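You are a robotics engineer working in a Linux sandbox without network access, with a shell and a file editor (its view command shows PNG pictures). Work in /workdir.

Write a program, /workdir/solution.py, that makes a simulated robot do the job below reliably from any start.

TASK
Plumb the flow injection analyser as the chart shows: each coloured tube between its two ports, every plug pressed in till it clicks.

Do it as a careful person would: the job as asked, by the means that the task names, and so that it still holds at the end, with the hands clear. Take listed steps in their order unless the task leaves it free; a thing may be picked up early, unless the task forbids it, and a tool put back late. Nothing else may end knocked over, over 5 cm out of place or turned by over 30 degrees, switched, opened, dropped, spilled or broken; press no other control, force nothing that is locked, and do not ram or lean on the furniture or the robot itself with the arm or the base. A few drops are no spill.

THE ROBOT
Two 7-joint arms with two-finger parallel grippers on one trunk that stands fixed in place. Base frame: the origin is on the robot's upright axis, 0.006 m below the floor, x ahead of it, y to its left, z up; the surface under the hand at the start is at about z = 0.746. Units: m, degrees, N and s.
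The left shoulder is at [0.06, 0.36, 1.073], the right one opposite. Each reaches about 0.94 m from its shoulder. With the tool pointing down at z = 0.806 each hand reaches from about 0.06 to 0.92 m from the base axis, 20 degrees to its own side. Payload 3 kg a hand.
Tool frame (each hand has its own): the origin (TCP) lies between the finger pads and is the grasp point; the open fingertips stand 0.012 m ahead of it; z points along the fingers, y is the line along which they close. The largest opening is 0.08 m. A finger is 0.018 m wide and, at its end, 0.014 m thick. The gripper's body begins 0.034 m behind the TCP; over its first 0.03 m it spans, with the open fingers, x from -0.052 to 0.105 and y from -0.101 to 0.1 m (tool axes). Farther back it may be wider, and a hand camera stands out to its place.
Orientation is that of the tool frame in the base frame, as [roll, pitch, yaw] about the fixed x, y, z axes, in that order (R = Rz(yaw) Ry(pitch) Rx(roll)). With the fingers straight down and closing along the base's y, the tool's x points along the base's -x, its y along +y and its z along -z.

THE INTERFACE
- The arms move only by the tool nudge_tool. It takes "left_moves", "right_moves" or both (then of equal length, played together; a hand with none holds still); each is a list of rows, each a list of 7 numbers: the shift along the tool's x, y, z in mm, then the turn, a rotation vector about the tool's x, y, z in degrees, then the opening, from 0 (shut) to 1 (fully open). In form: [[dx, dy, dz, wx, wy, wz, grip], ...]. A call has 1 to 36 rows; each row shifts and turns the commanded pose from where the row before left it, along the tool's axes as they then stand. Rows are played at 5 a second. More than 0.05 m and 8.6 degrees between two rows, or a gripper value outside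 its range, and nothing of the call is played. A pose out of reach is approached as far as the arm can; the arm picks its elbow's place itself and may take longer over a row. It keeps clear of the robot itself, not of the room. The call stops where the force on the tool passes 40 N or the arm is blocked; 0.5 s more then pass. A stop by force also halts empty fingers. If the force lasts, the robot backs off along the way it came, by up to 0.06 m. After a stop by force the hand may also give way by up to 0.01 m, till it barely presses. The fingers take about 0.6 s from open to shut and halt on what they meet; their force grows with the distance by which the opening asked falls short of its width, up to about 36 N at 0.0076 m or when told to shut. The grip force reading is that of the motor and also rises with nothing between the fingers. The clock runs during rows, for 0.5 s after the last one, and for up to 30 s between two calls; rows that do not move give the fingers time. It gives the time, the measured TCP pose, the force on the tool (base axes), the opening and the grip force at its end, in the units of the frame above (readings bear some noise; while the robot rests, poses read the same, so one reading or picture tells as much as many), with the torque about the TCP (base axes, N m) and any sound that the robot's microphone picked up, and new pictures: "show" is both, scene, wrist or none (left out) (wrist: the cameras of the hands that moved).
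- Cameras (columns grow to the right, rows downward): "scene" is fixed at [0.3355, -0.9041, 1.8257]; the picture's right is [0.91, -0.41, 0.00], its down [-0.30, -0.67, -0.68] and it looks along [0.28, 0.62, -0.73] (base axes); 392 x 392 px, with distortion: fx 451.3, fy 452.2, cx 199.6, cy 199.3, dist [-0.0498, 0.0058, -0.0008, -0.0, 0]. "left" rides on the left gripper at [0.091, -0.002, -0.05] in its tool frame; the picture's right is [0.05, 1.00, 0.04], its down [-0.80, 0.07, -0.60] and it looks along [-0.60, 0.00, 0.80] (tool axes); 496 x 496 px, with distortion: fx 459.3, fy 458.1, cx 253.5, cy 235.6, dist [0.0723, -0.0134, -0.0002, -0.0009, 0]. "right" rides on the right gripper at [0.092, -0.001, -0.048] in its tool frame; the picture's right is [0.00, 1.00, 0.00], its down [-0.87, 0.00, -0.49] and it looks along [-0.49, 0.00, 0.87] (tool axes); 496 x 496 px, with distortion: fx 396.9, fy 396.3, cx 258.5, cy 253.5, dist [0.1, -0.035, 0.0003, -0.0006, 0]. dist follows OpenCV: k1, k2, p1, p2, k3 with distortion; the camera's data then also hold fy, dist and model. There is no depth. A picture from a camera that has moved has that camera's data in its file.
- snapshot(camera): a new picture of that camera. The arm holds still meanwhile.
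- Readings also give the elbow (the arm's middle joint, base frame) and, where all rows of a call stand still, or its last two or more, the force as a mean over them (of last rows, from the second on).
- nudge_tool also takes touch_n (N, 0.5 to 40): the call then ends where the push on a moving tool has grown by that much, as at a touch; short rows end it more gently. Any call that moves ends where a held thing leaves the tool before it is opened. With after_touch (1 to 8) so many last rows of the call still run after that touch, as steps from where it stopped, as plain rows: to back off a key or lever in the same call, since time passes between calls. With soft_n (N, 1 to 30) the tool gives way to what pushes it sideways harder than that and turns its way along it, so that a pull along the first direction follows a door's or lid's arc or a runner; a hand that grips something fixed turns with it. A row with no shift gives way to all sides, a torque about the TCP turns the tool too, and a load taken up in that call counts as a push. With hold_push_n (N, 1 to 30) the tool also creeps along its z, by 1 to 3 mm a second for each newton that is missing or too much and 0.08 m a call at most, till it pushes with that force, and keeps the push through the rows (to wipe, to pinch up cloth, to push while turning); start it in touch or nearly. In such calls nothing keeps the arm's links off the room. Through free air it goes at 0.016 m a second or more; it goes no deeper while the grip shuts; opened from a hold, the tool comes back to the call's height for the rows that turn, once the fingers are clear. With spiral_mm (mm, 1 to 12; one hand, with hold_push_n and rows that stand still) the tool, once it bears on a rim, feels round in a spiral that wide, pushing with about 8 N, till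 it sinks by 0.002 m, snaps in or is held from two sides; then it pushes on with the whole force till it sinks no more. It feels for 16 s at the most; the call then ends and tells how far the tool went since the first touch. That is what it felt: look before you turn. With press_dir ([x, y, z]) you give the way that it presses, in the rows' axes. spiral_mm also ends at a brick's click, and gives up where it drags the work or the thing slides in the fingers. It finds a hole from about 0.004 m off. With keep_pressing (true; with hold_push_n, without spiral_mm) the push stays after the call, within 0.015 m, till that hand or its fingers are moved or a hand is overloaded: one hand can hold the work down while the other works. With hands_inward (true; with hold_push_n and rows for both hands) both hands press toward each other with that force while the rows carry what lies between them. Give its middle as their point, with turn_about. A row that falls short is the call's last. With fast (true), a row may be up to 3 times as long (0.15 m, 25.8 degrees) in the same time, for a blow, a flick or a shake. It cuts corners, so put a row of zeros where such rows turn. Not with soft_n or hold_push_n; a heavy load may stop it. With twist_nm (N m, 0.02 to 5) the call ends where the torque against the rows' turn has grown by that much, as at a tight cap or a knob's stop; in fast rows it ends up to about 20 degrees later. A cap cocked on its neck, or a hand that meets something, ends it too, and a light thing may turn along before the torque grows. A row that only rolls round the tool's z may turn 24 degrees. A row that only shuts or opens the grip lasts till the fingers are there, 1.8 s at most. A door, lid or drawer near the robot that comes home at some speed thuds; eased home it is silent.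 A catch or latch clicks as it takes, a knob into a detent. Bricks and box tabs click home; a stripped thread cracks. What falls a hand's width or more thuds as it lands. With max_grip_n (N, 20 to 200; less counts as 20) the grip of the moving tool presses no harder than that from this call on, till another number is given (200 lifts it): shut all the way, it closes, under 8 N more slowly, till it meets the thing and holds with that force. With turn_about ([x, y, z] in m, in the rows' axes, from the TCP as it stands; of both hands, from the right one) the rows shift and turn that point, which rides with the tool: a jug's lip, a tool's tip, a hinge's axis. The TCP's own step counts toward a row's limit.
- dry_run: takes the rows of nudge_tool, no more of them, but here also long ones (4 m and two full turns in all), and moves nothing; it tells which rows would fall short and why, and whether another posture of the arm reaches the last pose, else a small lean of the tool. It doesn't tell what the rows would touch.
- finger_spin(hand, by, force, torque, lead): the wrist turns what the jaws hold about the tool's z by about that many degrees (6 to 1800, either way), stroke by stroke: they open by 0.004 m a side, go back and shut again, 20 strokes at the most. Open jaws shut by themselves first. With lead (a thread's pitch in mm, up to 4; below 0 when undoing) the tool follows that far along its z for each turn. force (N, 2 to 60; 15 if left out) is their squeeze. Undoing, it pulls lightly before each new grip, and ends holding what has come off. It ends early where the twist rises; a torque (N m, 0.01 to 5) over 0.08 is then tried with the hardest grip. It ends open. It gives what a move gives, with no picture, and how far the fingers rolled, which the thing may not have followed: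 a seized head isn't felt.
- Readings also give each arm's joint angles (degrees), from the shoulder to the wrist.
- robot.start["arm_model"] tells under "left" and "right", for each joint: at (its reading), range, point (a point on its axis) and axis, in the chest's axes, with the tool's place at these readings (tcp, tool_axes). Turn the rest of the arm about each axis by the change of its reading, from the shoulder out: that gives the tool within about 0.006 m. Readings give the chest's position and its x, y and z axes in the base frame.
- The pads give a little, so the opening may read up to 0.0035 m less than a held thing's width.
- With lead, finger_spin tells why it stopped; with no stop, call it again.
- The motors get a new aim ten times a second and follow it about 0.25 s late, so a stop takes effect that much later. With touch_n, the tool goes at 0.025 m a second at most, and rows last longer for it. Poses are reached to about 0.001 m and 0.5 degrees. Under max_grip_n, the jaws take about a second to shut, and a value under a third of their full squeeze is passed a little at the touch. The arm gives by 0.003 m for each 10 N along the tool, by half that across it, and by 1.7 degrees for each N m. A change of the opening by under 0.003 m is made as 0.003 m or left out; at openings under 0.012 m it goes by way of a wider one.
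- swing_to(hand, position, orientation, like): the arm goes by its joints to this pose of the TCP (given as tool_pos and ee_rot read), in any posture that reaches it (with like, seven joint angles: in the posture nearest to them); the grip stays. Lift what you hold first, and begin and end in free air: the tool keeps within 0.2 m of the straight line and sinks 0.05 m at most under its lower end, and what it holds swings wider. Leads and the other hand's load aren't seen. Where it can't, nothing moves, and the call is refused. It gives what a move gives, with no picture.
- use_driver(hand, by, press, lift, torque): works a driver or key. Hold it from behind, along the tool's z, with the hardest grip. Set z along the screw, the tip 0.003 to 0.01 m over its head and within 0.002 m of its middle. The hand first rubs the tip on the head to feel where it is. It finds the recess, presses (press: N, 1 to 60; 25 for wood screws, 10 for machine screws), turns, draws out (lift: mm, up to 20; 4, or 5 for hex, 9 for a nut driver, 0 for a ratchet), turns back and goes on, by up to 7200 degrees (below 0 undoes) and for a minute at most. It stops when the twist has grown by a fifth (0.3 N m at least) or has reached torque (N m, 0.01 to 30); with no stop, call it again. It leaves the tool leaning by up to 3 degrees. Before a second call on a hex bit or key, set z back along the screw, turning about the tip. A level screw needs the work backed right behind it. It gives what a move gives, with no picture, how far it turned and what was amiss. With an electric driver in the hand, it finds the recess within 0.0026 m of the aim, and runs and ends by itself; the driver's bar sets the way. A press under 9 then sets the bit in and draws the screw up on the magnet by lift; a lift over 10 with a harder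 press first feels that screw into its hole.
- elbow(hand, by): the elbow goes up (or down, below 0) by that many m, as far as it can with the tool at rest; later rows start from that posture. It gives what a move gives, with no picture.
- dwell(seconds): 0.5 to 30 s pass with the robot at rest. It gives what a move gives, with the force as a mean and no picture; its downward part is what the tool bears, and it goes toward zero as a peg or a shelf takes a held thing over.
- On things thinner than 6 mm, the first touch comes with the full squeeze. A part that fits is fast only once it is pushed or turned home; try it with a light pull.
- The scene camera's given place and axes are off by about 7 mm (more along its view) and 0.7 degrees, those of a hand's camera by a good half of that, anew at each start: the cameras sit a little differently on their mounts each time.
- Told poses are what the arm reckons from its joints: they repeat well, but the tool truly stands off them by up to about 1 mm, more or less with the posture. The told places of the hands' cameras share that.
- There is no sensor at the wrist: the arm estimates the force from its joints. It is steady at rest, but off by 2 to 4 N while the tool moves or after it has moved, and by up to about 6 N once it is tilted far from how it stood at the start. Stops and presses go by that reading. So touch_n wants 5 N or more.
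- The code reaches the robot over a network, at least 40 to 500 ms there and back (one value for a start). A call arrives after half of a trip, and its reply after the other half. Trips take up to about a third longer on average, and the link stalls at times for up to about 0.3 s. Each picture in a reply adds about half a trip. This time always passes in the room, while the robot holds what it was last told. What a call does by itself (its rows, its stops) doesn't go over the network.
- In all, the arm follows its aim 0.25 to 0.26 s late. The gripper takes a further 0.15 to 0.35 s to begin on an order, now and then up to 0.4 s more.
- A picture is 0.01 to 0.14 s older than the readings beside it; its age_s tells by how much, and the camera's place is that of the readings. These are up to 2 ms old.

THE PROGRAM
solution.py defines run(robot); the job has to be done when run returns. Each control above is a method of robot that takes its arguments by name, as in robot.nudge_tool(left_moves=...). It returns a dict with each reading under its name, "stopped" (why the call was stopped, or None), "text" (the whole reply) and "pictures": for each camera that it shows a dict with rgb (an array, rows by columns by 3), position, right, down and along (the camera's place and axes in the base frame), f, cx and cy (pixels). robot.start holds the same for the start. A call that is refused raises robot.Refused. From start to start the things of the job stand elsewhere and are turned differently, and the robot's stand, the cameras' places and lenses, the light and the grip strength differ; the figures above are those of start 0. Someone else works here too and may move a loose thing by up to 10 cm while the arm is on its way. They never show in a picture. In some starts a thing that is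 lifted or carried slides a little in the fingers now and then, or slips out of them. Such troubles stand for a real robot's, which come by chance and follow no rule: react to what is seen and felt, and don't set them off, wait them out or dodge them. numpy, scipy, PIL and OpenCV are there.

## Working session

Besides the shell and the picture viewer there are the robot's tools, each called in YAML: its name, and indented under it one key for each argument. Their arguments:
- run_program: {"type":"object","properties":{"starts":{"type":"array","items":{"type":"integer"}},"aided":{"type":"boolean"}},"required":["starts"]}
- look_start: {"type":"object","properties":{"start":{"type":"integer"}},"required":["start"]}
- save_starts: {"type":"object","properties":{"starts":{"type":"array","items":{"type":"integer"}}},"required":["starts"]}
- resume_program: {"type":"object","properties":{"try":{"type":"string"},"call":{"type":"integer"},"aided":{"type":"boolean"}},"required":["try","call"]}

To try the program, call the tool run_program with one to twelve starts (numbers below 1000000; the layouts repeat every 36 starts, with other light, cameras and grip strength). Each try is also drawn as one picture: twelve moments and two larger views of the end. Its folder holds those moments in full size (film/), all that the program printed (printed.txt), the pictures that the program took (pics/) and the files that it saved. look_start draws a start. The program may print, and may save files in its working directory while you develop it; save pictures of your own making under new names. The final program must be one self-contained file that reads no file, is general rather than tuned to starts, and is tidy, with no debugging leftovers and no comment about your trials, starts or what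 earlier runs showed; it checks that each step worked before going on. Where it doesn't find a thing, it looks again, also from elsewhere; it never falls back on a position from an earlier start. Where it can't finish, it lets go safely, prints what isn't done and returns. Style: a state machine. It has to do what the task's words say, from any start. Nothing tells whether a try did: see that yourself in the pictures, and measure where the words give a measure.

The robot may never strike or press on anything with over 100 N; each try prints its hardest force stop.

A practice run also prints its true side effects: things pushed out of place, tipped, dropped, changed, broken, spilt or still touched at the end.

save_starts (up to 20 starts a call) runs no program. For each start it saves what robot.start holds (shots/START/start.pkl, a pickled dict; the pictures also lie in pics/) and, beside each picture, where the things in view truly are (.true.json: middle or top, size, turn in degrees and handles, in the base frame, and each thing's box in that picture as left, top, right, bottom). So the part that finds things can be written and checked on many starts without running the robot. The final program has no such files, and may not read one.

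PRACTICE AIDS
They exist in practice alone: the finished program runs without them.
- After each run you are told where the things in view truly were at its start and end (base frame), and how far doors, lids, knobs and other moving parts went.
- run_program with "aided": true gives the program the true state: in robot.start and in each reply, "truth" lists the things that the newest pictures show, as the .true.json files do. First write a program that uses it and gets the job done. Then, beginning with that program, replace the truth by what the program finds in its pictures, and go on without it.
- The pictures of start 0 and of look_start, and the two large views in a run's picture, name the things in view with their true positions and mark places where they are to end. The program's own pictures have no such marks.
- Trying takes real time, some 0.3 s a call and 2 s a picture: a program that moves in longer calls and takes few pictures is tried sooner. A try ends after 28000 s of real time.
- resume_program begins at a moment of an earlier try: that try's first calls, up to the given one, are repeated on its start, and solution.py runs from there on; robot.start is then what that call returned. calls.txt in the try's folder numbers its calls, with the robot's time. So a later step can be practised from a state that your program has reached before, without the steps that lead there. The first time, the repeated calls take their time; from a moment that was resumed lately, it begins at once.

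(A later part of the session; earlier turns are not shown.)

View /workdir/v/a.png

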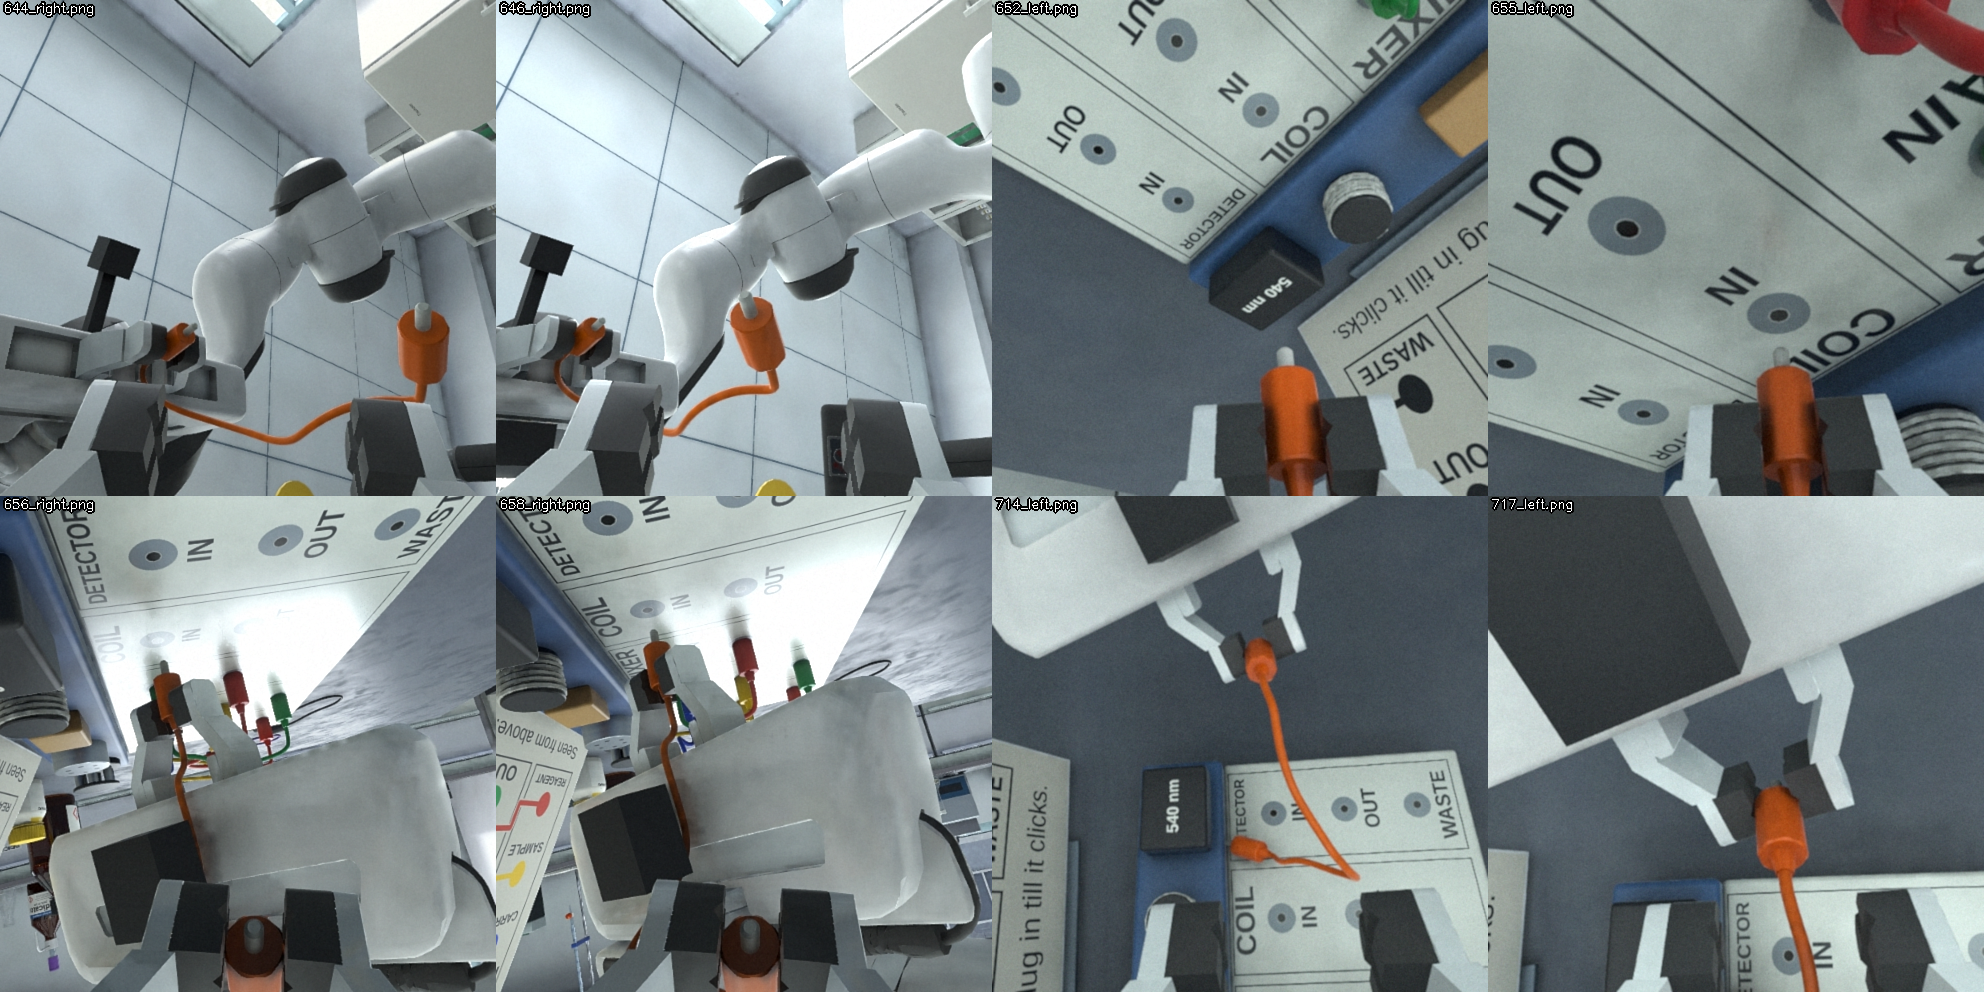

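```bash
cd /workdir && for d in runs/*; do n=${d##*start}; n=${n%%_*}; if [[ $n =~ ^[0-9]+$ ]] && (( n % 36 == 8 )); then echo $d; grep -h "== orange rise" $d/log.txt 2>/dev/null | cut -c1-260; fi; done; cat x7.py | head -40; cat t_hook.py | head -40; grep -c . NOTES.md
```

```text
runs/015_start8
runs/023_start44
== orange rise after call 552 t=978.4 holds {'right': ('front', [4.9, 0.0, 13.9], 12)} plan (np.float64(3.7), 'left', [((3, 0), -45, 8), ((2, 2), -36, 0)])
== orange rise after call 591 t=1042.3 holds {} plan (np.float64(3.7), 'left', [((3, 0), -45, 8), ((2, 2), -36, 0)])
runs/034_start44
== orange rise after call 612 t=1067.4 holds {'right': ('front', [4.9, 0.0, 13.9], 12)} plan (np.float64(3.8), 'left', [((3, 0), -45, 8), ((2, 2), -36, 0)])
== orange rise after call 688 t=1181.5 holds {} plan (np.float64(3.8), 'left', [((3, 0), -45, 8), ((2, 2), -36, 0)])
runs/040_start1160
def EXPERIMENT(job):
    job.rig.popped = True
    job.printing = np.array([[0, 0, 0, 0, 0, 0, 0, -15, -4, -3, -8, -9, -2, 7, 10, 6, 5, 10, 9, 2, 11, 23, 20, 8, -10, -20, -21, -30, -55, -77, -63, 27, 40, -56, -101, -100, -104, -106, -98, -94, -101, -110, -107, -100, -103, -112, -111, -104, -100, -101, -103, -102, -111, -114, -110, -104, -96, -97, -111, -105, -86, -86, -104, -36, 43, -7, -76, -86, -93, -99, -102, -87, -73, -72, -68, -54, -32, -17, -18, -15, -3, 9, 9, 3, -8, -24, -32, -43, -64, -90, -99, -91, -85, -91, -101, -55, 41, 38, -64, -104, -92, -92, -98, -97, -91, -86, -73, -59, -54, -45, -22, -5, -6, -10, 1, 9, 2, -12, -24, -36, -55, -80, -94, -102, -100, -99, -102, -95, -5, 51, -25, -99, -93, -80, -73, -62, -62, -56, -50, -40, -41, -32, -31, -32, -36, -42, -37, -37, -29, -40, -36, -30, -40, -36, -40, -50, -51, -65, -65, -70, -57], [0, 0, 0, 0, 0, 0, 22, 45, 61, 69, 62, 62, 71, 69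, 63, 64, 73, 77, 79, 81, 83, 85, 84, 80, 70, 51, 45, 36, 12, -23, -49, 23, 36, -47, -55, -38, -40, -40, -36, -37, -44, -48, -45, -41, -44, -50, -47, -43, -45, -46, -44, -41, -47, -49, -46, -44, -38, -39, -45, -39, -27, -31, -69, -33, 38, -17, -59, -32, -32, -38, -40, -27, -16, -12, -3, 8, 28, 47, 48, 45, 51, 66, 74, 68, 52, 36, 31, 23, -1, -24, -32, -29, -27, -31, -54, -55, 30, 28, -54, -51, -29, -29, -35, -36, -29, -21, -6, 7, 13, 29, 49, 54, 49, 54, 72, 76, 62, 47, 38, 28, 11, -11, -27, -36, -33, -31, -40, -68, -10, 46, -26, -65, -29, -12, -5, 5, 10, 18, 23, 29, 29, 39, 42, 42, 38, 33, 38, 37, 40, 32, 35, 41, 35, 37, 35, 28, 24, 10, 7, -20, -50], [0, 0, 0, 0, 0, 0, -14, 2, 76, 120, 102, 103, 120, 81, 20, 29, 81, 98, 120, 120, 120, 109, 96, 104, 120, 59, 75, 116, 102, 51, -18, 23, 32, -32, 2, 41, 43, 39, 35, 32, 27, 26, 28, 31, 32, 31, 31, 29, 27, 25, 27, 30, 29, 28, 28, 29, 32, 35, 36, 39, 43, 40, -18, -23, 37, -15, -24, 35, 43, 38, 35, 43, 56, 66, 70, 37, 51, 115, 99, 34, 15, 64, 120, 93, 30, 14, 48, 86, 80, 60, 48, 45, 47, 46, 6, -46, 22, 22, -36, 15, 48, 44, 39, 39, 47, 58, 72, 59, 36, 93, 117, 65, 24, 43, 109, 120, 58, 16, 26, 73, 89, 72, 54, 45, 45, 48, 33, -27, -7, 44, -17, -16, 51, 71, 75, 74, 89, 93, 97, 103, 99, 96, 97, 111, 110, 97, 103, 111, 115, 111, 100, 99, 96, 98, 103, 110, 100, 94, 96, 49, -27], [0, 0, 0, 0, 0, -96, -120, -120, -74, 96, -21, -7, 82, -87, -120, -114, -40, -41, -49, 20, -44, -24, -103, -103, -26, -120, -80, 96, 116, 63, -16, 19, 23, -38, 7, 47, 47, 40, 35, 32, 28, 26, 26, 30, 35, 35, 32, 29, 30, 30, 31, 33, 31, 29, 26, 26, 30, 37, 40, 42, 46, 44, -13, -24, 34, -19, -22, 42, 50, 45, 41, 48, 65, 78, 60, -74, -68, 85, 5, -114, -116, -106, -9, -63, -107, -109, -108, 19, 85, 73, 57, 50, 52, 53, 12, -43, 21, 19, -39, 20, 51, 46, 42, 46, 57, 72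, 80, -2, -113, 32, 62, -85, -107, -114, -45, -13, -103, -118, -120, -52, 72, 80, 61, 49, 46, 50, 38, -22, -7, 41, -17, -7, 63, 83, 63, 2, 30, -4, -12, 19, 18, 6, -30, -2, 0, -24, -16, 11, 17, 18, 8, 13, -23, -38, -8, 20, 7, 47, 105, 62, -29], [0, 0, 0, 0, 54, -52, -120, -120, -120, 65, -98, -67, 54, -120, -120, -85, 3, -47, -120, -120, -120, -85, -120, -120, -120, -120, -120, 54, 113, 60, -23, 10, 16, -45, -1, 36, 34, 26, 22, 19, 15, 13, 13, 17, 21, 19, 16, 13, 17, 20, 22, 22, 19, 17, 13, 11, 14, 20, 25, 30, 36, 34, -19, -31, 25, -28, -28, 34, 38, 34, 34, 42, 60, 77, 49, -120, -120, 45, -85, -98, -18, -120, -120, -120, -33, -16, -120, -89, 64, 69, 52, 42, 40, 42, 1, -51, 15, 14, -43, 11, 39, 31, 29, 36, 50, 70, 79, -39, -120, -10, -5, -120, -17, -85, -120, -120, -113, 5, -120, -120, 19, 70, 52, 38, 34, 38, 30, -31, -18, 35, -22, -8, 64, 81, 28, -103, -61, -120, -120, -120, -71, -39, -120, -120, -120, -97, -120, -120, -120, -120, -78, -29, -120, -120, -120, -120, -120, -43, 91, 56, -43], [0, 0, 0, 83, 60, -48, -120, -120, -120, 33, -120, -91, 89, -24, -120, -120, -37, 31, -120, -120, -120, -64, -120, -120, -120, -120, -120, 9, 102, 58, -28, 6, 14, -50, -8, 29, 28, 19, 13, 10, 10, 10, 10, 8, 9, 8, 8, 8, 10, 12, 14, 14, 11, 13, 11, 7, 8, 11, 16, 24, 32, 29, -25, -37, 18, -32, -37, 22, 27, 24, 25, 35, 54, 72, 32, -120, -120, 13, -117, -53, 65, -120, -120, -120, 9, 21, -120, -120, 50, 61, 43, 33, 32, 34, -5, -57, 8, 7, -47, 3, 31, 25, 21, 26, 41, 64, 67, -59, -120, -35, -40, -120, 56, -28, -120, -120, -92, 66, -103, -120, -1, 63, 46, 33, 28, 32, 25, -39, -26, 30, -31, -18, 61, 69, -18, -120, -120, -120, -120, -120, -114, -53, -120, -120, -82, -62, -119, -106, -120, -120, -38, -23, -120, -120, -120, -120, -120, -65, 81, 48, -49], [0, 0, 47, 77, 48, -55, -120, -120, -120, -81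, -120, -120, 10, -9, -114, -120, -68, 89, -75, -120, -88, -57, -92, -120, -120, -120, -120, -34, 80, 48, -30, 7, 12, -52, -7, 30, 27, 20, 12, 6, 4, 4, 5, 4, 5, 3, 4, 5, 3, 4, 5, 4, 2, 5, 4, 2, 4, 7, 13, 20, 27, 25, -30, -42, 17, -31, -40, 15, 22, 20, 20, 27, 45, 37, -68, -120, -120, -65, -120, -32, 81, -90, -116, -120, -99, -115, -120, -70, 54, 52, 34, 24, 26, 29, -8, -60, 5, 0, -55, 0, 28, 23, 18, 20, 34, 47, -3, -120, -120, -120, -91, -119, 72, 0, -120, -120, -120, -82, -120, -120, 27, 61, 44, 28, 24, 29, 20, -45, -31, 24, -36, -24, 53, 48, -61, -120, -120, -85, -72, -120, -75, -48, -108, -55, -11, -44, -45, 18, -53, -84, 27, -14, -110, -120, -112, -120, -120, -17, 80, 41, -50], [0, 0, 41, 68, 36, -53, -111, -120, -77, -53, -120, -103, 10, 29, -36, -41, 69, 120, 70, -34, 44, 35, 38, 20, -54, 5, -26, 4, 69, 37, -38, 4, 11, -52, -9, 29, 23, 15, 10, 4, -1, -1, 2, 2, 2, 0, -2, 0, 1, 1, -2, -3, -3, -3, -2, 1, 5, 6, 10, 13, 20, 21, -31, -39, 21, -30, -38, 17, 24, 20, 19, 24, 37, 18, -79, -120, -120, -25, -1, 74, 120, 46, 53, 26, -58, -96, -70, 28, 59, 44, 28, 19, 21, 26, -10, -60, 6, 1, -58, -3, 26, 21, 14, 14, 29, 37, -21, -120, -120, -77, -18, 18, 120, 89, 32, 56, -29, -87, -91, -5, 58, 56, 40, 25, 22, 27, 16, -47, -31, 19, -36, -24, 46, 52, 14, -18, 4, 35, 60, 50, 58, 60, 56, 92, 107, 88, 102, 120, 93, 74, 93, 64, 35, 37, 43, 17, 18, 58, 80, 33, -55], [0, -49, 43, 69, 64, 51, 53, 64, 87, 96, 90, 106, 120, 120, 120, 119, 120, 120, 120, 120, 120, 120, 120, 112, 90, 87, 67, 62, 67, 27, -47, -1, 11, -54, -13, 24, 18, 11, 6, 2, 0, -1, 0, 0, -1, -3, -6, -4, -1, 1, -1, 0, 0, -3, -1, 4, 5, 4, 8, 13, 20, 21, -29, -35, 21, -33, -40, 17, 24, 17, 14, 19, 30, 40, 38, 50, 79, 114, 120, 120, 120, 120, 120, 120, 104, 71, 66, 66, 53, 37, 23, 19, 23, 26, -14, -65, 5, 3, -56, -5, 26, 20, 14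, 17, 29, 41, 42, 43, 67, 99, 119, 120, 120, 120, 120, 120, 120, 82, 67, 71, 59, 43, 30, 21, 20, 26, 16, -47, -32, 21, -33, -22, 40, 48, 48, 53, 61, 68, 78, 89, 103, 118, 120, 120, 120, 120, 120, 120, 120, 119, 104, 92, 85, 81, 77, 69, 66, 68, 70, 24, -65], [-85, -45, 39, 62, 62, 62, 72, 82, 92, 108, 120, 120, 120, 112, 59, 27, 30, 64, 115, 120, 120, 118, 102, 89, 79, 71, 62, 59, 55, 15, -52, -4, 6, -57, -12, 24, 19, 11, 5, 2, 2, 2, 2, 1, -1, -4, -4, -4, -2, 0, 0, 3, 4, 2, 2, 3, 3, 4, 9, 14, 20, 20, -33, -39, 18, -32, -38, 18, 20, 12, 11, 16, 25, 41, 64, 90, 114, 119, 89, 46, 19, 24, 62, 113, 120, 108, 81, 56, 39, 27, 18, 18, 23, 27, -15, -69, 3, 1, -56, -5, 25, 21, 16, 18, 27, 37, 51, 74, 106, 120, 105, 54, 19, 15, 37, 86, 120, 120, 94, 69, 47, 30, 19, 15, 16, 25, 17, -48, -35, 22, -38, -32, 30, 38, 36, 38, 43, 47, 57, 72, 91, 111, 109, 67, 18, -5, 3, 41, 88, 105, 91, 75, 65, 59, 55, 51, 48, 50, 56, 16, -73], [-95, -52, 32, 51, 48, 41, 43, 50, 59, 80, 108, 120, 79, -6, -52, -64, -69, -57, -2, 75, 108, 94, 73, 58, 46, 40, 37, 40, 43, 9, -54, -7, 4, -57, -11, 27, 23, 15, 7, 3, 4, 4, 4, 1, -1, -3, -2, -3, -1, -1, -4, 0, 4, 4, 2, 1, 0, 4, 10, 14, 20, 22, -31, -42, 15, -33, -37, 19, 19, 9, 8, 11, 20, 35, 58, 84, 93, 42, -28, -62, -73, -73, -55, 6, 79, 95, 67, 40, 25, 17, 13, 15, 21, 26, -13, -66, 4, 0, -58, -2, 27, 22, 15, 11, 17, 29, 45, 68, 96, 83, 4, -57, -71, -67, -63, -28, 49, 97, 85, 57, 36, 22, 15, 13, 15, 23, 17, -48, -33, 24, -43, -41, 25, 31, 26, 22, 23, 29, 42, 59, 81, 86, 33, -43, -77, -80, -79, -64, -10, 65, 84, 68, 50, 37, 32, 31, 32, 37, 46, 9, -78], [-107, -61, 28, 47, 39, 27, 24, 31, 41, 63, 92, 83, -10, -75, -84, -104, -103, -86, -76, -5, 77, 82, 57, 36, 23, 21, 22, 29, 35, 5, -56, -8, 7, -53, -10, 27, 23, 17, 11, 5, 3, 2, 0, -3, -3, 0, 2, 2, 0, -2, -6, -3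, 2, 4, 2, -2, -1, 3, 10, 15, 23, 23, -31, -42, 16, -35, -38, 19, 20, 11, 6, 7, 13, 28, 53, 81, 55, -41, -87, -90, -102, -93, -84, -71, 5, 74, 63, 36, 19, 10, 7, 11, 19, 27, -10, -61, 7, 2, -59, -5, 23, 19, 11, 4, 8, 21, 41, 64, 76, 14, -72, -90, -94, -94, -83, -82, -36, 54, 76, 50, 29, 18, 14, 13, 15, 21, 15, -48, -31, 24, -42, -41, 23, 26, 19, 16, 15, 20, 32, 54, 76, 43, -50, -91, -93, -105, -99, -89, -75, 6, 74, 68, 45, 25, 18, 17, 22, 32, 40, 2, -80], [-104, -59, 27, 45, 34, 22, 18, 22, 32, 57, 83, 41, -65, -100, -120, -120, -120, -120, -95, -54, 48, 77, 51, 27, 12, 10, 13, 22, 31, 1, -56, -4, 9, -50, -8, 26, 20, 14, 11, 7, 2, -1, -4, -5, -3, 2, 4, 5, 1, -1, -1, -1, -2, -1, 0, -3, -1, 5, 10, 14, 24, 21, -33, -40, 16, -38, -41, 19, 23, 15, 8, 5, 10, 26, 54, 76, 18, -82, -102, -120, -120, -120, -110, -93, -45, 54, 66, 39, 20, 10, 9, 12, 20, 28, -9, -61, 8, 5, -56, -8, 20, 18, 8, 2, 7, 19, 41, 66, 55, -38, -94, -112, -120, -120, -120, -98, -82, 13, 70, 51, 30, 18, 10, 8, 13, 22, 16, -46, -27, 26, -40, -41, 20, 24, 18, 14, 13, 17, 27, 53, 71, 4, -90, -101, -120, -120, -120, -116, -93, -38, 56, 64, 40, 22, 13, 13, 17, 27, 35, 0, -76], [-99, -53, 30, 43, 30, 18, 13, 13, 26, 54, 76, 23, -83, -117, -120, -120, -120, -120, -101, -72, 32, 73, 50, 26, 13, 8, 10, 19, 24, -5, -59, -3, 7, -57, -13, 25, 18, 12, 11, 8, 3, -1, -3, -3, -2, 1, 2, 4, 2, 1, 2, 1, -3, -3, -1, -2, -2, 3, 7, 13, 23, 19, -36, -42, 14, -37, -40, 19, 22, 16, 11, 8, 13, 28, 56, 71, -1, -95, -115, -120, -120, -120, -120, -97, -61, 43, 65, 37, 20, 12, 12, 14, 20, 26, -9, -62, 4, 3, -54, -5, 23, 19, 7, 1, 8, 20, 41, 69, 46, -56, -98, -120, -120, -120, -120, -108, -96, -5, 66, 52, 32, 18, 7, 6, 12, 23, 17, -44, -25, 27, -41, -43, 17, 22, 15, 12, 11, 14, 26, 53, 69, -9, -95, -108, -120, -120, -120, -120, -99, -53, 47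, 59, 36, 21, 12, 12, 16, 26, 35, 1, -79], [-104, -56, 29, 40, 26, 13, 7, 9, 24, 49, 70, 32, -70, -111, -120, -120, -120, -120, -97, -61, 41, 69, 46, 25, 13, 8, 10, 16, 21, -9, -65, -5, 5, -63, -17, 24, 21, 15, 12, 8, 3, -2, -4, -3, -3, 0, 3, 5, 3, 1, 1, -1, -2, 1, 4, 1, 0, 0, 1, 9, 22, 18, -37, -44, 13, -33, -34, 22, 24, 18, 16, 15, 18, 29, 53, 70, 12, -86, -110, -120, -120, -120, -120, -93, -45, 49, 62, 34, 17, 10, 8, 11, 19, 24, -9, -60, 3, -2, -59, -4, 25, 18, 8, 2, 9, 19, 37, 65, 54, -40, -97, -120, -120, -120, -120, -105, -89, 8, 67, 49, 29, 16, 10, 11, 17, 26, 18, -42, -25, 24, -46, -48, 15, 20, 14, 12, 9, 12, 24, 48, 68, 8, -82, -101, -120, -120, -120, -120, -97, -40, 51, 57, 34, 18, 9, 9, 16, 27, 37, 2, -86], [-99, -54, 27, 37, 22, 11, 7, 10, 22, 44, 66, 57, -26, -98, -120, -120, -120, -92, -76, -11, 62, 61, 38, 19, 8, 6, 9, 17, 25, -4, -62, -7, 5, -58, -13, 24, 20, 13, 7, 3, 0, -5, -5, -1, 0, 0, 3, 5, 3, 1, 1, 0, -1, 2, 6, 5, 2, -1, -1, 8, 21, 18, -34, -40, 15, -34, -35, 23, 27, 22, 16, 13, 15, 24, 43, 64, 43, -45, -97, -111, -120, -120, -96, -77, -3, 62, 54, 26, 12, 8, 6, 10, 19, 23, -14, -64, 3, -3, -61, -3, 25, 18, 12, 6, 10, 15, 29, 54, 65, 3, -79, -95, -116, -120, -114, -102, -52, 41, 65, 43, 23, 10, 6, 12, 21, 27, 15, -46, -26, 25, -39, -42, 19, 24, 17, 12, 8, 10, 20, 39, 64, 42, -46, -95, -109, -120, -118, -98, -75, 6, 62, 50, 28, 13, 6, 6, 13, 26, 36, 1, -87], [-92, -50, 26, 35, 20, 12, 8, 7, 15, 32, 54, 71, 39, -43, -94, -103, -98, -74, -17, 51, 70, 50, 29, 14, 6, 5, 11, 22, 30, 1, -57, -8, 2, -57, -10, 24, 15, 7, 3, 1, -2, -5, -3, 2, 2, 1, 2, 3, 2, 1, 2, 2, 2, 3, 4, 6, 7, 3, 1, 9, 20, 18, -34, -42, 13, -37, -39, 21, 26, 17, 9, 4, 7, 16, 33, 56, 67, 26, -52, -90, -95, -90, -68, -15, 45, 61, 42, 21, 11, 7, 5, 9, 19, 23, -14, -64, 5, -1, -56, 0, 28, 22,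 14, 6, 5, 10, 23, 44, 66, 51, -20, -74, -93, -101, -96, -58, 18, 66, 55, 33, 18, 7, 5, 11, 19, 23, 9, -50, -29, 22, -36, -35, 22, 25, 16, 9, 5, 6, 16, 30, 53, 67, 22, -50, -89, -99, -95, -72, -10, 57, 64, 43, 23, 9, 5, 5, 13, 27, 35, -1, -85], [-97, -53, 27, 38, 22, 10, 5, 5, 12, 24, 41, 63, 73, 47, 6, -18, -16, 13, 55, 72, 58, 38, 21, 10, 6, 8, 15, 27, 31, -3, -61, -9, 3, -53, -7, 26, 16, 10, 7, 5, 2, -1, -1, 1, 3, 2, 2, 3, 2, 0, 0, -1, 1, 2, 3, 5, 8, 6, 5, 12, 22, 19, -38, -49, 9, -37, -38, 21, 23, 13, 7, 3, 2, 8, 24, 44, 65, 69, 34, -6, -22, -13, 21, 54, 60, 45, 29, 17, 9, 5, 6, 13, 19, 26, -7, -58, 7, 1, -53, 1, 28, 22, 14, 5, 2, 9, 18, 32, 52, 64, 49, 8, -23, -31, -9, 34, 65, 61, 41, 22, 11, 5, 6, 12, 19, 24, 13, -47, -30, 20, -38, -34, 23, 23, 12, 6, 4, 5, 12, 21, 39, 64, 69, 40, -1, -25, -18, 20, 60, 70, 52, 33, 19, 9, 6, 6, 14, 27, 33, -3, -81], [-98, -54, 28, 41, 24, 9, 4, 7, 12, 19, 28, 42, 59, 70, 72, 70, 70, 70, 64, 52, 38, 24, 13, 4, 2, 5, 13, 24, 27, -5, -64, -11, 6, -50, -6, 28, 20, 12, 8, 4, 0, -1, 1, 1, 3, 2, 1, 3, 2, -1, -2, -2, -1, -1, -1, 1, 5, 4, 8, 18, 26, 20, -39, -50, 6, -40, -37, 18, 21, 13, 8, 3, -2, 3, 16, 30, 47, 60, 66, 65, 62, 61, 67, 62, 42, 25, 19, 15, 9, 4, 7, 14, 20, 24, -7, -54, 9, 1, -58, -2, 26, 18, 12, 8, 6, 7, 10, 18, 32, 47, 61, 63, 59, 58, 65, 69, 59, 44, 28, 13, 6, 5, 7, 10, 17, 25, 18, -43, -31, 21, -40, -37, 22, 22, 11, 6, 4, 6, 9, 13, 25, 42, 59, 68, 67, 62, 64, 69, 66, 52, 35, 22, 14, 7, 5, 8, 16, 27, 35, -1, -80], [-95, -52, 29, 39, 22, 8, 4, 5, 6, 9, 13, 23, 35, 48, 56, 59, 59, 53, 43, 33, 23, 14, 9, 4, 0, 2, 10, 22, 27, -4, -61, -8, 7, -50, -7, 27, 19, 10, 4, 2, 0, 0, 2, 4, 4, 3, 3, 4, 3, 0, -1, 0, 0, -3, -3, -2, -1, 2, 9, 17, 25, 21, -37, -47, 9, -39, -39, 16, 19, 11, 5, 1, -1, 2, 9, 19, 29, 38, 49, 56, 58, 55, 52, 42, 27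, 17, 13, 11, 8, 7, 7, 12, 19, 22, -14, -58, 9, 1, -61, -2, 27, 16, 8, 8, 8, 7, 5, 9, 18, 29, 41, 49, 55, 57, 55, 49, 38, 29, 18, 8, 4, 5, 6, 8, 16, 25, 15, -45, -31, 22, -40, -39, 21, 22, 12, 7, 5, 8, 7, 9, 17, 25, 34, 43, 52, 59, 59, 51, 42, 31, 20, 13, 8, 4, 5, 11, 17, 25, 36, 3, -82], [-98, -52, 28, 35, 20, 9, 4, 0, -1, 3, 5, 12, 22, 30, 32, 33, 35, 32, 26, 19, 13, 10, 10, 8, 5, 4, 8, 20, 29, -2, -59, -7, 7, -52, -12, 22, 17, 8, 3, 1, -1, 0, 4, 8, 7, 5, 6, 7, 5, 2, 3, 4, 3, -1, -2, -2, 0, 6, 10, 13, 21, 20, -36, -43, 14, -35, -38, 16, 21, 13, 7, 3, 1, 3, 9, 18, 22, 25, 31, 34, 35, 33, 32, 27, 19, 15, 11, 7, 6, 6, 7, 10, 18, 25, -11, -59, 10, 3, -57, -1, 27, 15, 6, 5, 8, 7, 5, 8, 14, 19, 24, 27, 30, 33, 32, 28, 22, 18, 13, 8, 5, 4, 5, 8, 17, 24, 11, -48, -28, 23, -38, -36, 21, 21, 13, 9, 8, 10, 9, 8, 11, 14, 16, 19, 26, 33, 35, 32, 26, 21, 14, 8, 3, 3, 7, 11, 1< truncated 22037 characters >2, 39, 20, 11, 6, 6, 10, 16, 20, -11, -60, -4, -1, -56, -11, 19, 13, 7, 7, 11, 13, 17, 34, 64, 59, -18, 0, -19, -120, -77, -71, -5, 65, 52, 29, 12, 4, 2, 6, 11, 17, 14, -39, -39, 14, -27, -24, 22, 28, 30, 40, 52, 2, -65, -7, -93, -120, -68, -7, 109, 26, -97, 20, 86, -85, -94, 14, -118, -120, 11, 60, 47, 37, 32, -8, -59, 1, 0, -53, -2, 24, 18, 11, 7, 9, 15, 24, 42, 67, 56, -42, -12, -30, -120, -93, -95, -11, 69, 56, 30, 14, 6, 6, 12, 15, 20, 16, -42, -23, 32, -23, -16, 59, 64, -12, -74, -78, -32, -9, -48, -50, -3, 28, 21, -3, -1, 36, 1, -32, -6, 64, -9, -33, 42, -12, -89, -93, 6, 73, 32, -59], [-86, -39, 29, 32, 19, 12, 6, 6, 10, 24, 48, 79, 89, 90, 120, 112, 90, 87, 70, 79, 66, 39, 21, 10, 5, 6, 10, 16, 21, -7, -54, -1, 2, -48, -4, 23, 14, 6, 1, 1, 7, 19, 35, 62, 82, 82, 109, 113, 78, 94, 86, 84, 77, 50, 26, 10, 3, 3, 8, 14, 19, 13, -43, -42, 15, -27, -29, 18, 24, 24, 31, 40, 38, 37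, 75, 64, 52, 87, 115, 120, 120, 87, 120, 120, 83, 72, 98, 46, 16, 48, 49, 38, 33, 30, -10, -60, 1, 1, -50, 1, 26, 18, 10, 8, 11, 16, 25, 42, 67, 86, 76, 105, 119, 79, 89, 77, 81, 82, 58, 32, 17, 9, 8, 14, 19, 23, 14, -49, -31, 29, -22, -15, 53, 67, 58, 50, 55, 74, 84, 85, 101, 120, 120, 120, 120, 120, 120, 120, 120, 117, 116, 89, 75, 81, 59, 32, 33, 60, 70, 24, -64], [-98, -48, 27, 30, 16, 12, 11, 13, 17, 31, 54, 86, 112, 113, 98, 87, 86, 94, 106, 100, 76, 48, 27, 14, 7, 7, 10, 18, 25, -2, -47, 3, 2, -47, -2, 25, 17, 8, 3, 2, 7, 21, 38, 63, 90, 99, 91, 78, 74, 89, 106, 106, 81, 52, 29, 14, 8, 7, 11, 14, 17, 13, -37, -40, 10, -32, -33, 17, 21, 17, 23, 29, 42, 62, 85, 103, 120, 120, 120, 98, 75, 76, 107, 120, 120, 118, 100, 76, 55, 46, 37, 30, 27, 27, -10, -61, 1, 3, -47, 2, 27, 18, 9, 8, 11, 16, 26, 43, 71, 102, 112, 102, 87, 81, 96, 113, 112, 89, 57, 33, 18, 11, 10, 14, 21, 26, 13, -53, -35, 24, -30, -23, 42, 50, 49, 55, 61, 71, 82, 94, 113, 120, 120, 120, 101, 84, 91, 114, 120, 120, 108, 87, 73, 65, 60, 53, 48, 55, 59, 17, -64], [-94, -47, 26, 31, 18, 14, 13, 15, 23, 40, 61, 83, 70, 14, -26, -31, -28, -12, 36, 81, 80, 55, 36, 22, 12, 9, 13, 20, 26, -1, -43, 7, 5, -50, -5, 25, 20, 12, 11, 11, 15, 27, 45, 67, 73, 30, -19, -40, -43, -33, 6, 60, 75, 55, 34, 20, 11, 8, 9, 12, 17, 17, -26, -35, 6, -36, -33, 19, 19, 13, 17, 19, 27, 47, 69, 89, 106, 84, 23, -26, -45, -41, -11, 53, 107, 106, 82, 59, 42, 33, 27, 22, 23, 27, -10, -62, -1, 0, -50, 0, 28, 20, 11, 9, 12, 18, 29, 51, 79, 84, 43, -9, -32, -33, -20, 20, 72, 85, 60, 35, 18, 11, 12, 14, 19, 27, 17, -46, -31, 22, -39, -38, 29, 37, 34, 38, 42, 44, 54, 71, 95, 110, 84, 23, -24, -45, -42, -10, 52, 98, 97, 73, 54, 44, 40, 38, 33, 40, 48, 11, -67], [-83, -37, 31, 33, 19, 13, 11, 14, 26, 44, 64, 61, -8, -71, -79, -73, -73, -74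, -49, 24, 73, 63, 44, 28, 14, 10, 15, 22, 29, 2, -43, 6, 4, -51, -5, 26, 20, 12, 11, 13, 18, 32, 53, 68, 27, -53, -84, -83, -80, -81, -74, -16, 53, 60, 42, 28, 17, 11, 9, 13, 21, 22, -21, -30, 6, -35, -30, 19, 20, 13, 12, 12, 17, 34, 57, 79, 73, 0, -62, -78, -79, -77, -80, -46, 39, 82, 71, 49, 32, 25, 20, 16, 23, 30, -7, -58, 2, 1, -52, 1, 30, 22, 11, 6, 9, 21, 36, 59, 76, 32, -46, -71, -65, -67, -72, -68, -8, 64, 69, 44, 22, 11, 11, 14, 17, 25, 19, -43, -26, 25, -39, -43, 24, 33, 28, 26, 27, 28, 38, 59, 83, 72, -7, -67, -73, -77, -80, -81, -49, 37, 86, 69, 45, 33, 28, 25, 23, 32, 42, 5, -71], [-85, -39, 30, 32, 18, 12, 9, 12, 27, 49, 68, 31, -59, -92, -118, -120, -120, -94, -92, -36, 53, 70, 51, 31, 17, 13, 17, 23, 27, -1, -48, 1, 0, -52, -3, 29, 20, 11, 10, 12, 17, 33, 59, 60, -18, -86, -99, -120, -120, -100, -90, -65, 21, 63, 51, 35, 22, 15, 13, 13, 21, 24, -21, -29, 9, -31, -27, 20, 21, 13, 11, 11, 16, 30, 54, 75, 35, -55, -83, -104, -120, -120, -93, -87, -23, 53, 62, 41, 25, 20, 17, 15, 26, 33, -6, -54, 7, 2, -55, -3, 30, 23, 12, 5, 8, 20, 39, 64, 63, -15, -79, -82, -120, -120, -109, -93, -64, 29, 71, 53, 28, 13, 10, 13, 16, 24, 20, -42, -25, 28, -36, -41, 24, 31, 23, 18, 16, 21, 34, 56, 74, 29, -67, -90, -100, -120, -120, -95, -91, -22, 66, 67, 42, 26, 21, 19, 19, 29, 37, 2, -75], [-85, -40, 27, 34, 22, 12, 8, 14, 28, 51, 69, 12, -80, -111, -120, -120, -120, -120, -103, -66, 35, 66, 48, 32, 22, 18, 21, 23, 24, -7, -51, 2, 0, -54, -1, 31, 21, 13, 9, 12, 20, 36, 61, 50, -40, -93, -120, -120, -120, -120, -96, -81, -1, 61, 53, 34, 21, 13, 9, 9, 19, 22, -23, -30, 11, -26, -23, 21, 21, 15, 15, 13, 16, 30, 55, 69, 9, -73, -90, -120, -120, -120, -120, -99, -54, 37, 57, 37, 23, 16, 14, 17, 27, 33, -10, -54, 8, 0, -57, -8, 26, 20, 10, 3, 7, 18, 38, 64, 48, -44, -91, -120, -120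, -120, -120, -102, -83, 5, 68, 54, 30, 19, 15, 13, 18, 25, 18, -44, -29, 25, -35, -39, 23, 28, 18, 14, 12, 20, 33, 55, 68, -1, -89, -99, -120, -120, -120, -120, -94, -47, 53, 66, 41, 24, 17, 15, 18, 30, 38, 1, -76], [-80, -37, 30, 37, 23, 13, 12, 18, 29, 47, 65, 13, -80, -118, -120, -120, -120, -120, -100, -57, 36, 58, 37, 24, 19, 19, 22, 24, 28, -5, -52, 2, 1, -54, -1, 31, 24, 15, 10, 11, 21, 38, 60, 46, -43, -96, -120, -120, -120, -120, -100, -81, 2, 63, 52, 30, 17, 10, 7, 11, 21, 21, -24, -30, 10, -27, -22, 21, 21, 16, 15, 12, 15, 28, 51, 66, 9, -71, -95, -120, -120, -120, -120, -94, -49, 38, 55, 34, 22, 16, 14, 17, 26, 29, -14, -59, 6, 1, -53, -8, 23, 19, 6, -1, 4, 16, 36, 61, 41, -54, -100, -120, -120, -120, -120, -105, -84, 3, 66, 50, 27, 19, 15, 12, 21, 27, 16, -48, -35, 20, -39, -38, 20, 25, 16, 12, 11, 20, 34, 55, 67, -3, -91, -104, -120, -120, -120, -120, -97, -48, 52, 66, 41, 24, 15, 12, 19, 33, 38, -2, -81], [-77, -32, 32, 34, 20, 14, 15, 19, 26, 40, 64, 37, -52, -102, -120, -120, -120, -108, -91, -25, 50, 51, 28, 12, 7, 10, 18, 26, 31, -1, -50, 0, -1, -51, -3, 28, 21, 12, 7, 9, 20, 36, 57, 56, -15, -79, -105, -120, -120, -120, -95, -63, 25, 63, 44, 24, 13, 6, 6, 14, 23, 19, -26, -28, 11, -29, -25, 19, 20, 13, 8, 5, 9, 20, 41, 64, 30, -53, -90, -120, -120, -120, -103, -81, -17, 50, 52, 32, 21, 16, 13, 19, 26, 25, -16, -63, 2, 1, -50, -4, 27, 22, 5, -4, 2, 14, 35, 59, 51, -30, -98, -110, -120, -120, -120, -95, -65, 27, 66, 45, 24, 14, 11, 12, 22, 31, 22, -43, -34, 19, -38, -34, 20, 25, 16, 9, 8, 15, 29, 47, 65, 21, -70, -97, -120, -120, -120, -112, -92, -24, 62, 63, 38, 22, 14, 12, 21, 35, 38, -5, -88], [-81, -33, 32, 31, 18, 13, 11, 13, 15, 29, 59, 65, 3, -73, -109, -119, -111, -99, -56, 24, 59, 45, 27, 9, 0, 2, 14, 24, 32, 3, -47, -1, -2, -51, -4, 25, 19, 12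, 7, 11, 21, 30, 47, 62, 32, -37, -80, -101, -108, -97, -72, -10, 54, 56, 35, 21, 12, 5, 8, 13, 20, 17, -28, -26, 18, -26, -27, 17, 19, 12, 5, 4, 7, 14, 33, 59, 57, -2, -65, -95, -108, -103, -89, -45, 32, 62, 47, 32, 20, 13, 11, 18, 27, 27, -12, -59, 2, 0, -50, 3, 33, 25, 9, 1, 7, 17, 31, 48, 60, 23, -59, -100, -102, -95, -84, -70, -11, 59, 63, 39, 22, 16, 14, 16, 22, 30, 22, -42, -32, 22, -35, -34, 23, 28, 18, 9, 8, 16, 26, 43, 63, 55, -10, -73, -94, -101, -100, -87, -50, 30, 72, 55, 31, 18, 10, 10, 20, 35, 42, -1, -88], [-90, -40, 29, 33, 23, 15, 9, 11, 13, 22, 44, 66, 55, 1, -49, -68, -62, -32, 22, 63, 58, 42, 29, 15, 7, 8, 17, 26, 33, 2, -48, 4, 3, -48, 2, 32, 24, 16, 13, 17, 23, 30, 41, 61, 66, 30, -24, -62, -67, -42, 6, 58, 69, 49, 33, 23, 18, 12, 12, 12, 19, 18, -27, -26, 21, -21, -23, 20, 21, 15, 9, 7, 9, 13, 28, 50, 67, 55, 10, -39, -64, -61, -29, 27, 66, 62, 45, 35, 23, 15, 14, 20, 29, 29, -11, -53, 9, 4, -48, 9, 42, 33, 19, 12, 17, 24, 32, 44, 63, 70, 28, -36, -65, -56, -31, 7, 57, 75, 58, 38, 28, 24, 20, 20, 25, 30, 21, -40, -27, 26, -35, -37, 23, 28, 18, 10, 13, 18, 27, 43, 63, 77, 62, 9, -40, -55, -50, -19, 37, 79, 74, 47, 26, 15, 7, 9, 20, 37, 47, 7, -76], [-85, -39, 27, 35, 25, 16, 12, 15, 21, 23, 32, 51, 67, 66, 50, 41, 47, 63, 77, 72, 52, 37, 28, 23, 22, 23, 28, 35, 40, 3, -48, 10, 9, -46, 5, 36, 26, 21, 25, 26, 27, 36, 47, 62, 77, 80, 63, 43, 42, 60, 80, 87, 69, 49, 38, 32, 26, 21, 19, 19, 27, 25, -21, -25, 17, -18, -14, 28, 31, 24, 18, 16, 17, 20, 30, 45, 64, 78, 76, 56, 37, 40, 60, 75, 72, 57, 47, 40, 30, 27, 28, 34, 39, 35, -7, -44, 20, 13, -43, 15, 51, 43, 34, 31, 30, 32, 41, 51, 65, 82, 87, 70, 55, 57, 70, 82, 88, 77, 59, 45, 38, 33, 29, 30, 36, 41, 29, -35, -21, 31, -28, -34, 24, 30, 20, 15, 19, 24, 33, 45, 62, 79, 91, 88, 68, 54, 63, 82, 94, 92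, 72, 46, 30, 21, 17, 18, 26, 42, 51, 15, -66], [-77, -31, 33, 36, 25, 21, 21, 24, 26, 23, 26, 39, 56, 70, 80, 86, 88, 87, 80, 66, 51, 43, 38, 35, 34, 35, 41, 48, 54, 13, -45, 7, 10, -41, 9, 37, 27, 28, 39, 41, 43, 51, 62, 76, 88, 96, 100, 99, 99, 98, 92, 85, 73, 59, 48, 41, 35, 31, 31, 30, 35, 29, -21, -25, 17, -15, -6, 38, 44, 36, 32, 33, 35, 41, 50, 59, 70, 82, 91, 94, 95, 97, 95, 87, 77, 67, 62, 55, 50, 52, 55, 60, 63, 52, 5, -40, 23, 20, -32, 21, 59, 57, 53, 54, 52, 51, 58, 63, 70, 83, 97, 111, 116, 117, 115, 103, 94, 85, 73, 62, 57, 53, 54, 54, 57, 61, 44, -30, -17, 37, -22, -27, 31, 40, 34, 30, 35, 43, 52, 63, 76, 89, 102, 115, 120, 118, 119, 116, 102, 91, 77, 58, 46, 41, 41, 39, 42, 52, 58, 22, -59], [-65, -17, 46, 47, 41, 40, 39, 39, 37, 35, 39, 47, 56, 66, 74, 79, 83, 83, 76, 67, 62, 61, 61, 58, 51, 50, 56, 63, 68, 27, -34, 13, 14, -36, 11, 37, 32, 38, 49, 52, 61, 72, 83, 97, 106, 110, 110, 104, 97, 91, 90, 89, 83, 71, 56, 50, 50, 46, 43, 38, 39, 32, -18, -20, 25, -10, -2, 49, 56, 53, 58, 60, 60, 70, 76, 78, 81, 87, 96, 103, 109, 113, 107, 96, 91, 87, 86, 84, 83, 89, 91, 95, 91, 76, 24, -34, 25, 25, -23, 32, 70, 73, 71, 72, 76, 83, 87, 84, 84, 94, 106, 113, 115, 120, 120, 116, 108, 104, 99, 89, 83, 84, 86, 78, 76, 81, 62, -17, -12, 38, -24, -26, 40, 55, 54, 56, 65, 75, 88, 104, 114, 120, 120, 120, 120, 120, 120, 120, 111, 98, 88, 81, 73, 70, 70, 68, 66, 70, 71, 32, -49], [-53, -5, 62, 70, 70, 72, 68, 62, 58, 63, 67, 68, 72, 77, 80, 84, 88, 87, 82, 80, 80, 82, 87, 90, 88, 86, 81, 79, 81, 39, -20, 29, 21, -37, 10, 39, 38, 40, 24, -9, -11, 3, 35, 80, 79, 97, 105, 61, 26, 25, 55, 89, 86, 41, 2, 2, 28, 54, 58, 47, 42, 37, -9, -11, 33, -3, 4, 48, 29, 37, 78, 74, 44, 58, 51, 27, 24, 31, 58, 78, 84, 111, 105, 66, 65, 65, 73, 79, 77, 96, 82, 93, 72, 67, 45, -13, 37, 29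, -16, 38, 45, 15, 0, -1, 21, 84, 116, 79, 38, 76, 104, 64, 33, 32, 53, 90, 84, 101, 120, 111, 73, 91, 94, 39, 48, 91, 78, -6, -8, 39, -24, -22, 52, 76, 81, 90, 98, 73, 70, 106, 113, 120, 120, 120, 120, 120, 120, 120, 58, 31, 42, 83, 106, 104, 105, 90, 42, 54, 87, 49, -32], [-40, 6, 69, 63, 70, 77, 72, 54, 43, 63, 73, 63, 75, 65, 48, 60, 66, 48, 43, 67, 76, 82, 89, 71, 62, 81, 72, 51, 62, 44, -9, 39, 26, -38, 11, 42, 43, 37, -26, -120, -120, -120, -120, -21, -51, 16, 30, -80, -100, -85, -56, 28, 32, -74, -111, -100, -78, 4, 64, 59, 47, 41, -2, -4, 39, 6, 18, 40, -57, -66, 55, 43, -61, -16, -19, -77, -89, -111, -67, -5, -17, 51, 44, -39, -12, -46, -28, -10, -22, 5, -63, -6, -44, -14, 51, 11, 52, 37, -9, 34, -17, -113, -120, -120, -120, 22, 120, -15, -120, -41, 57, -43, -120, -120, -120, -30, -47, -2, 116, 69, -49, 29, 24, -120, -106, 67, 95, 12, 3, 43, -19, -11, 68, 97, 111, 120, 116, -26, -83, 5, -11, 54, -38, 4, 36, 14, 107, -14, -120, -120, -120, -14, 120, 120, 120, 65, -113, -61, 88, 72, -9], [-14, 29, 66, -6, -32, -27, -26, -43, -44, -12, 20, -3, 32, 0, -53, -51, -16, -45, -83, -11, 9, 24, 53, -21, -92, -65, -50, -72, -44, 21, -2, 39, 20, -46, 4, 40, 47, 50, 21, -23, -40, -120, -120, -73, -120, -54, -79, -120, -7, 2, -100, -75, -18, -66, -25, -30, -120, -98, 43, 72, 60, 48, 1, 0, 46, 14, 33, 66, -51, -120, -31, -24, -120, -27, 43, 7, -21, -120, -108, 11, -55, -71, -74, -60, 24, -90, -84, -60, -98, -98, -120, -109, -120, -56, 65, 34, 65, 46, 2, 54, 35, -29, -58, -120, -120, -5, 111, -104, -120, -120, 61, 57, 3, -113, -120, -77, -101, -120, -43, -100, -120, 16, -53, -120, -120, 12, 105, 29, 14, 48, -13, 1, 84, 115, 114, 103, 67, -120, -120, -50, -105, -45, -120, -120, -69, -76, 23, -120, -119, -20, -120, -120, 94, 120, 110, -1, -120, -120, 92, 93, 7], [-4, 44, 66, -76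, -120, -120, -120, -86, -40, -68, -46, -70, 7, 17, -38, -114, -64, -85, -120, -80, -54, -20, 57, -50, -120, -120, -120, -103, -115, -6, -2, 30, 1, -69, -13, 30, 43, 55, 70, 92, 94, -49, -120, -54, -120, -72, -116, -46, 120, 120, -57, -118, 22, 77, 118, 79, -120, -120, 6, 73, 68, 54, 1, -1, 47, 16, 36, 80, -27, -120, -120, -109, -120, -9, 66, 11, -27, -120, -95, 88, 15, -120, -120, 29, 120, -56, -59, -36, -116, -119, -120, -120, -120, -50, 80, 39, 64, 47, 6, 68, 66, -19, -64, -120, -120, 4, 75, -113, -120, -120, 39, 120, 120, 3, -120, -36, -12, -120, -120, -120, -120, 52, -87, -120, -120, -61, 88, 34, 17, 50, -7, 8, 93, 95, -11, -88, -95, -120, -120, -24, -120, -92, -120, -120, -120, -109, -25, -120, 29, 120, -53, -120, 12, -9, -61, -120, -120, -120, 106, 102, 6], [-15, 36, 51, -90, -120, -120, -120, -75, -39, -75, -88, -120, -34, 4, -42, -111, -59, -109, -120, -120, -110, -70, 28, -64, -120, -120, -120, -106, -120, -15, -20, 14, -18, -94, -38, 7, 21, 36, 62, 97, 104, -41, -120, -58, -116, -67, -101, -20, 120, 120, -77, -120, 17, 78, 113, 60, -120, -120, -17, 58, 54, 38, -17, -18, 33, 6, 28, 47, -97, -120, -41, -59, -120, -4, 63, 12, -22, -120, -93, 105, 40, -120, -120, 45, 120, -36, -32, -22, -120, -107, -7, -120, -120, -76, 73, 25, 51, 34, -8, 60, 64, -23, -60, -120, -120, -14, -5, -92, -6, -120, -67, 120, 120, 10, -120, -21, 89, -113, -120, -120, -12, 38, -113, -33, -106, -120, 32, 24, 11, 47, -7, 6, 88, 28, -120, -120, -29, -120, -120, -20, -120, -120, 16, -76, -120, -120, -55, -120, 64, 120, -17, -120, -104, -120, -73, -71, -120, -120, 110, 98, -6], [-35, 17, 50, -41, -93, -86, -28, -34, -39, -33, -79, -120, -68, -42, -79, -45, 4, -74, -120, -105, -120, -104, -13, -56, -113, -69, -59, -112, -92, -7, -43, -10, -43, -120, -67, -20, -7, 11, 38, 75, 80, -70, -120, -88,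 -120, -62, -81, -77, 62, 28, -120, -120, -64, -83, -22, -76, -120, -120, -18, 40, 29, 4, -58, -55, 0, -21, 6, 9, -120, -120, 1, -35, -120, -10, 87, 67, 29, -111, -112, 53, -35, -120, -120, -27, 81, -52, -43, -53, -120, -91, 93, -120, -120, -120, 50, 10, 37, 15, -29, 42, 68, 38, 36, -70, -120, -55, -94, -74, 77, -119, -120, 77, 120, -12, -120, -40, 120, -74, -120, -120, 48, -20, -120, 54, -43, -120, -43, 0, -6, 30, -25, -12, 72, -9, -120, -120, 84, -81, -120, -49, -120, -120, 120, -13, -120, -120, -85, -120, 44, 120, -32, -120, -120, -120, -1, 28, -120, -120, 100, 86, -18]], np.float32) / 1000
    return job.bring_second
STOP = lambda job, n: D.get('n', 0) > 9 or time.time() - T0 > 2100 or job.colour == 'purple'
from off import *
rows=[]
for r in sorted(glob.glob('runs/'+sys.argv[1])):
    log=open(r+'/log.txt').read()
    for f in sorted(glob.glob(r+'/s[0-9]*.pkl')):
        n=int(f[-8:-4])
        if f'rise after call {n} ' not in log: continue
        d,_=U(f); p=d['plan']; rig=d['rig']
        if p.helper not in d['holds']: continue
        a=rig.pose(p.fitter); plug=rig.pose(p.helper).then(d['holds'][p.helper].grip.inverse())
        hooked='stopped' in re.search(rf'^#{n+1} t=.*',log,re.M)[0]
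        rows.append((round(1000*a.into(plug.p)[1]*SIDE[p.fitter]),r[5:],d['colour'],p.fitter,(1000*a.into(plug.p)).round(),(1000*a.into(plug.backed(.05).p)).round(),'HOOK'*hooked))
for x in sorted(rows,key=lambda x:x[0]):
    if x[-1]: print(*x)
print(sorted(x[0] for x in rows))
5
```

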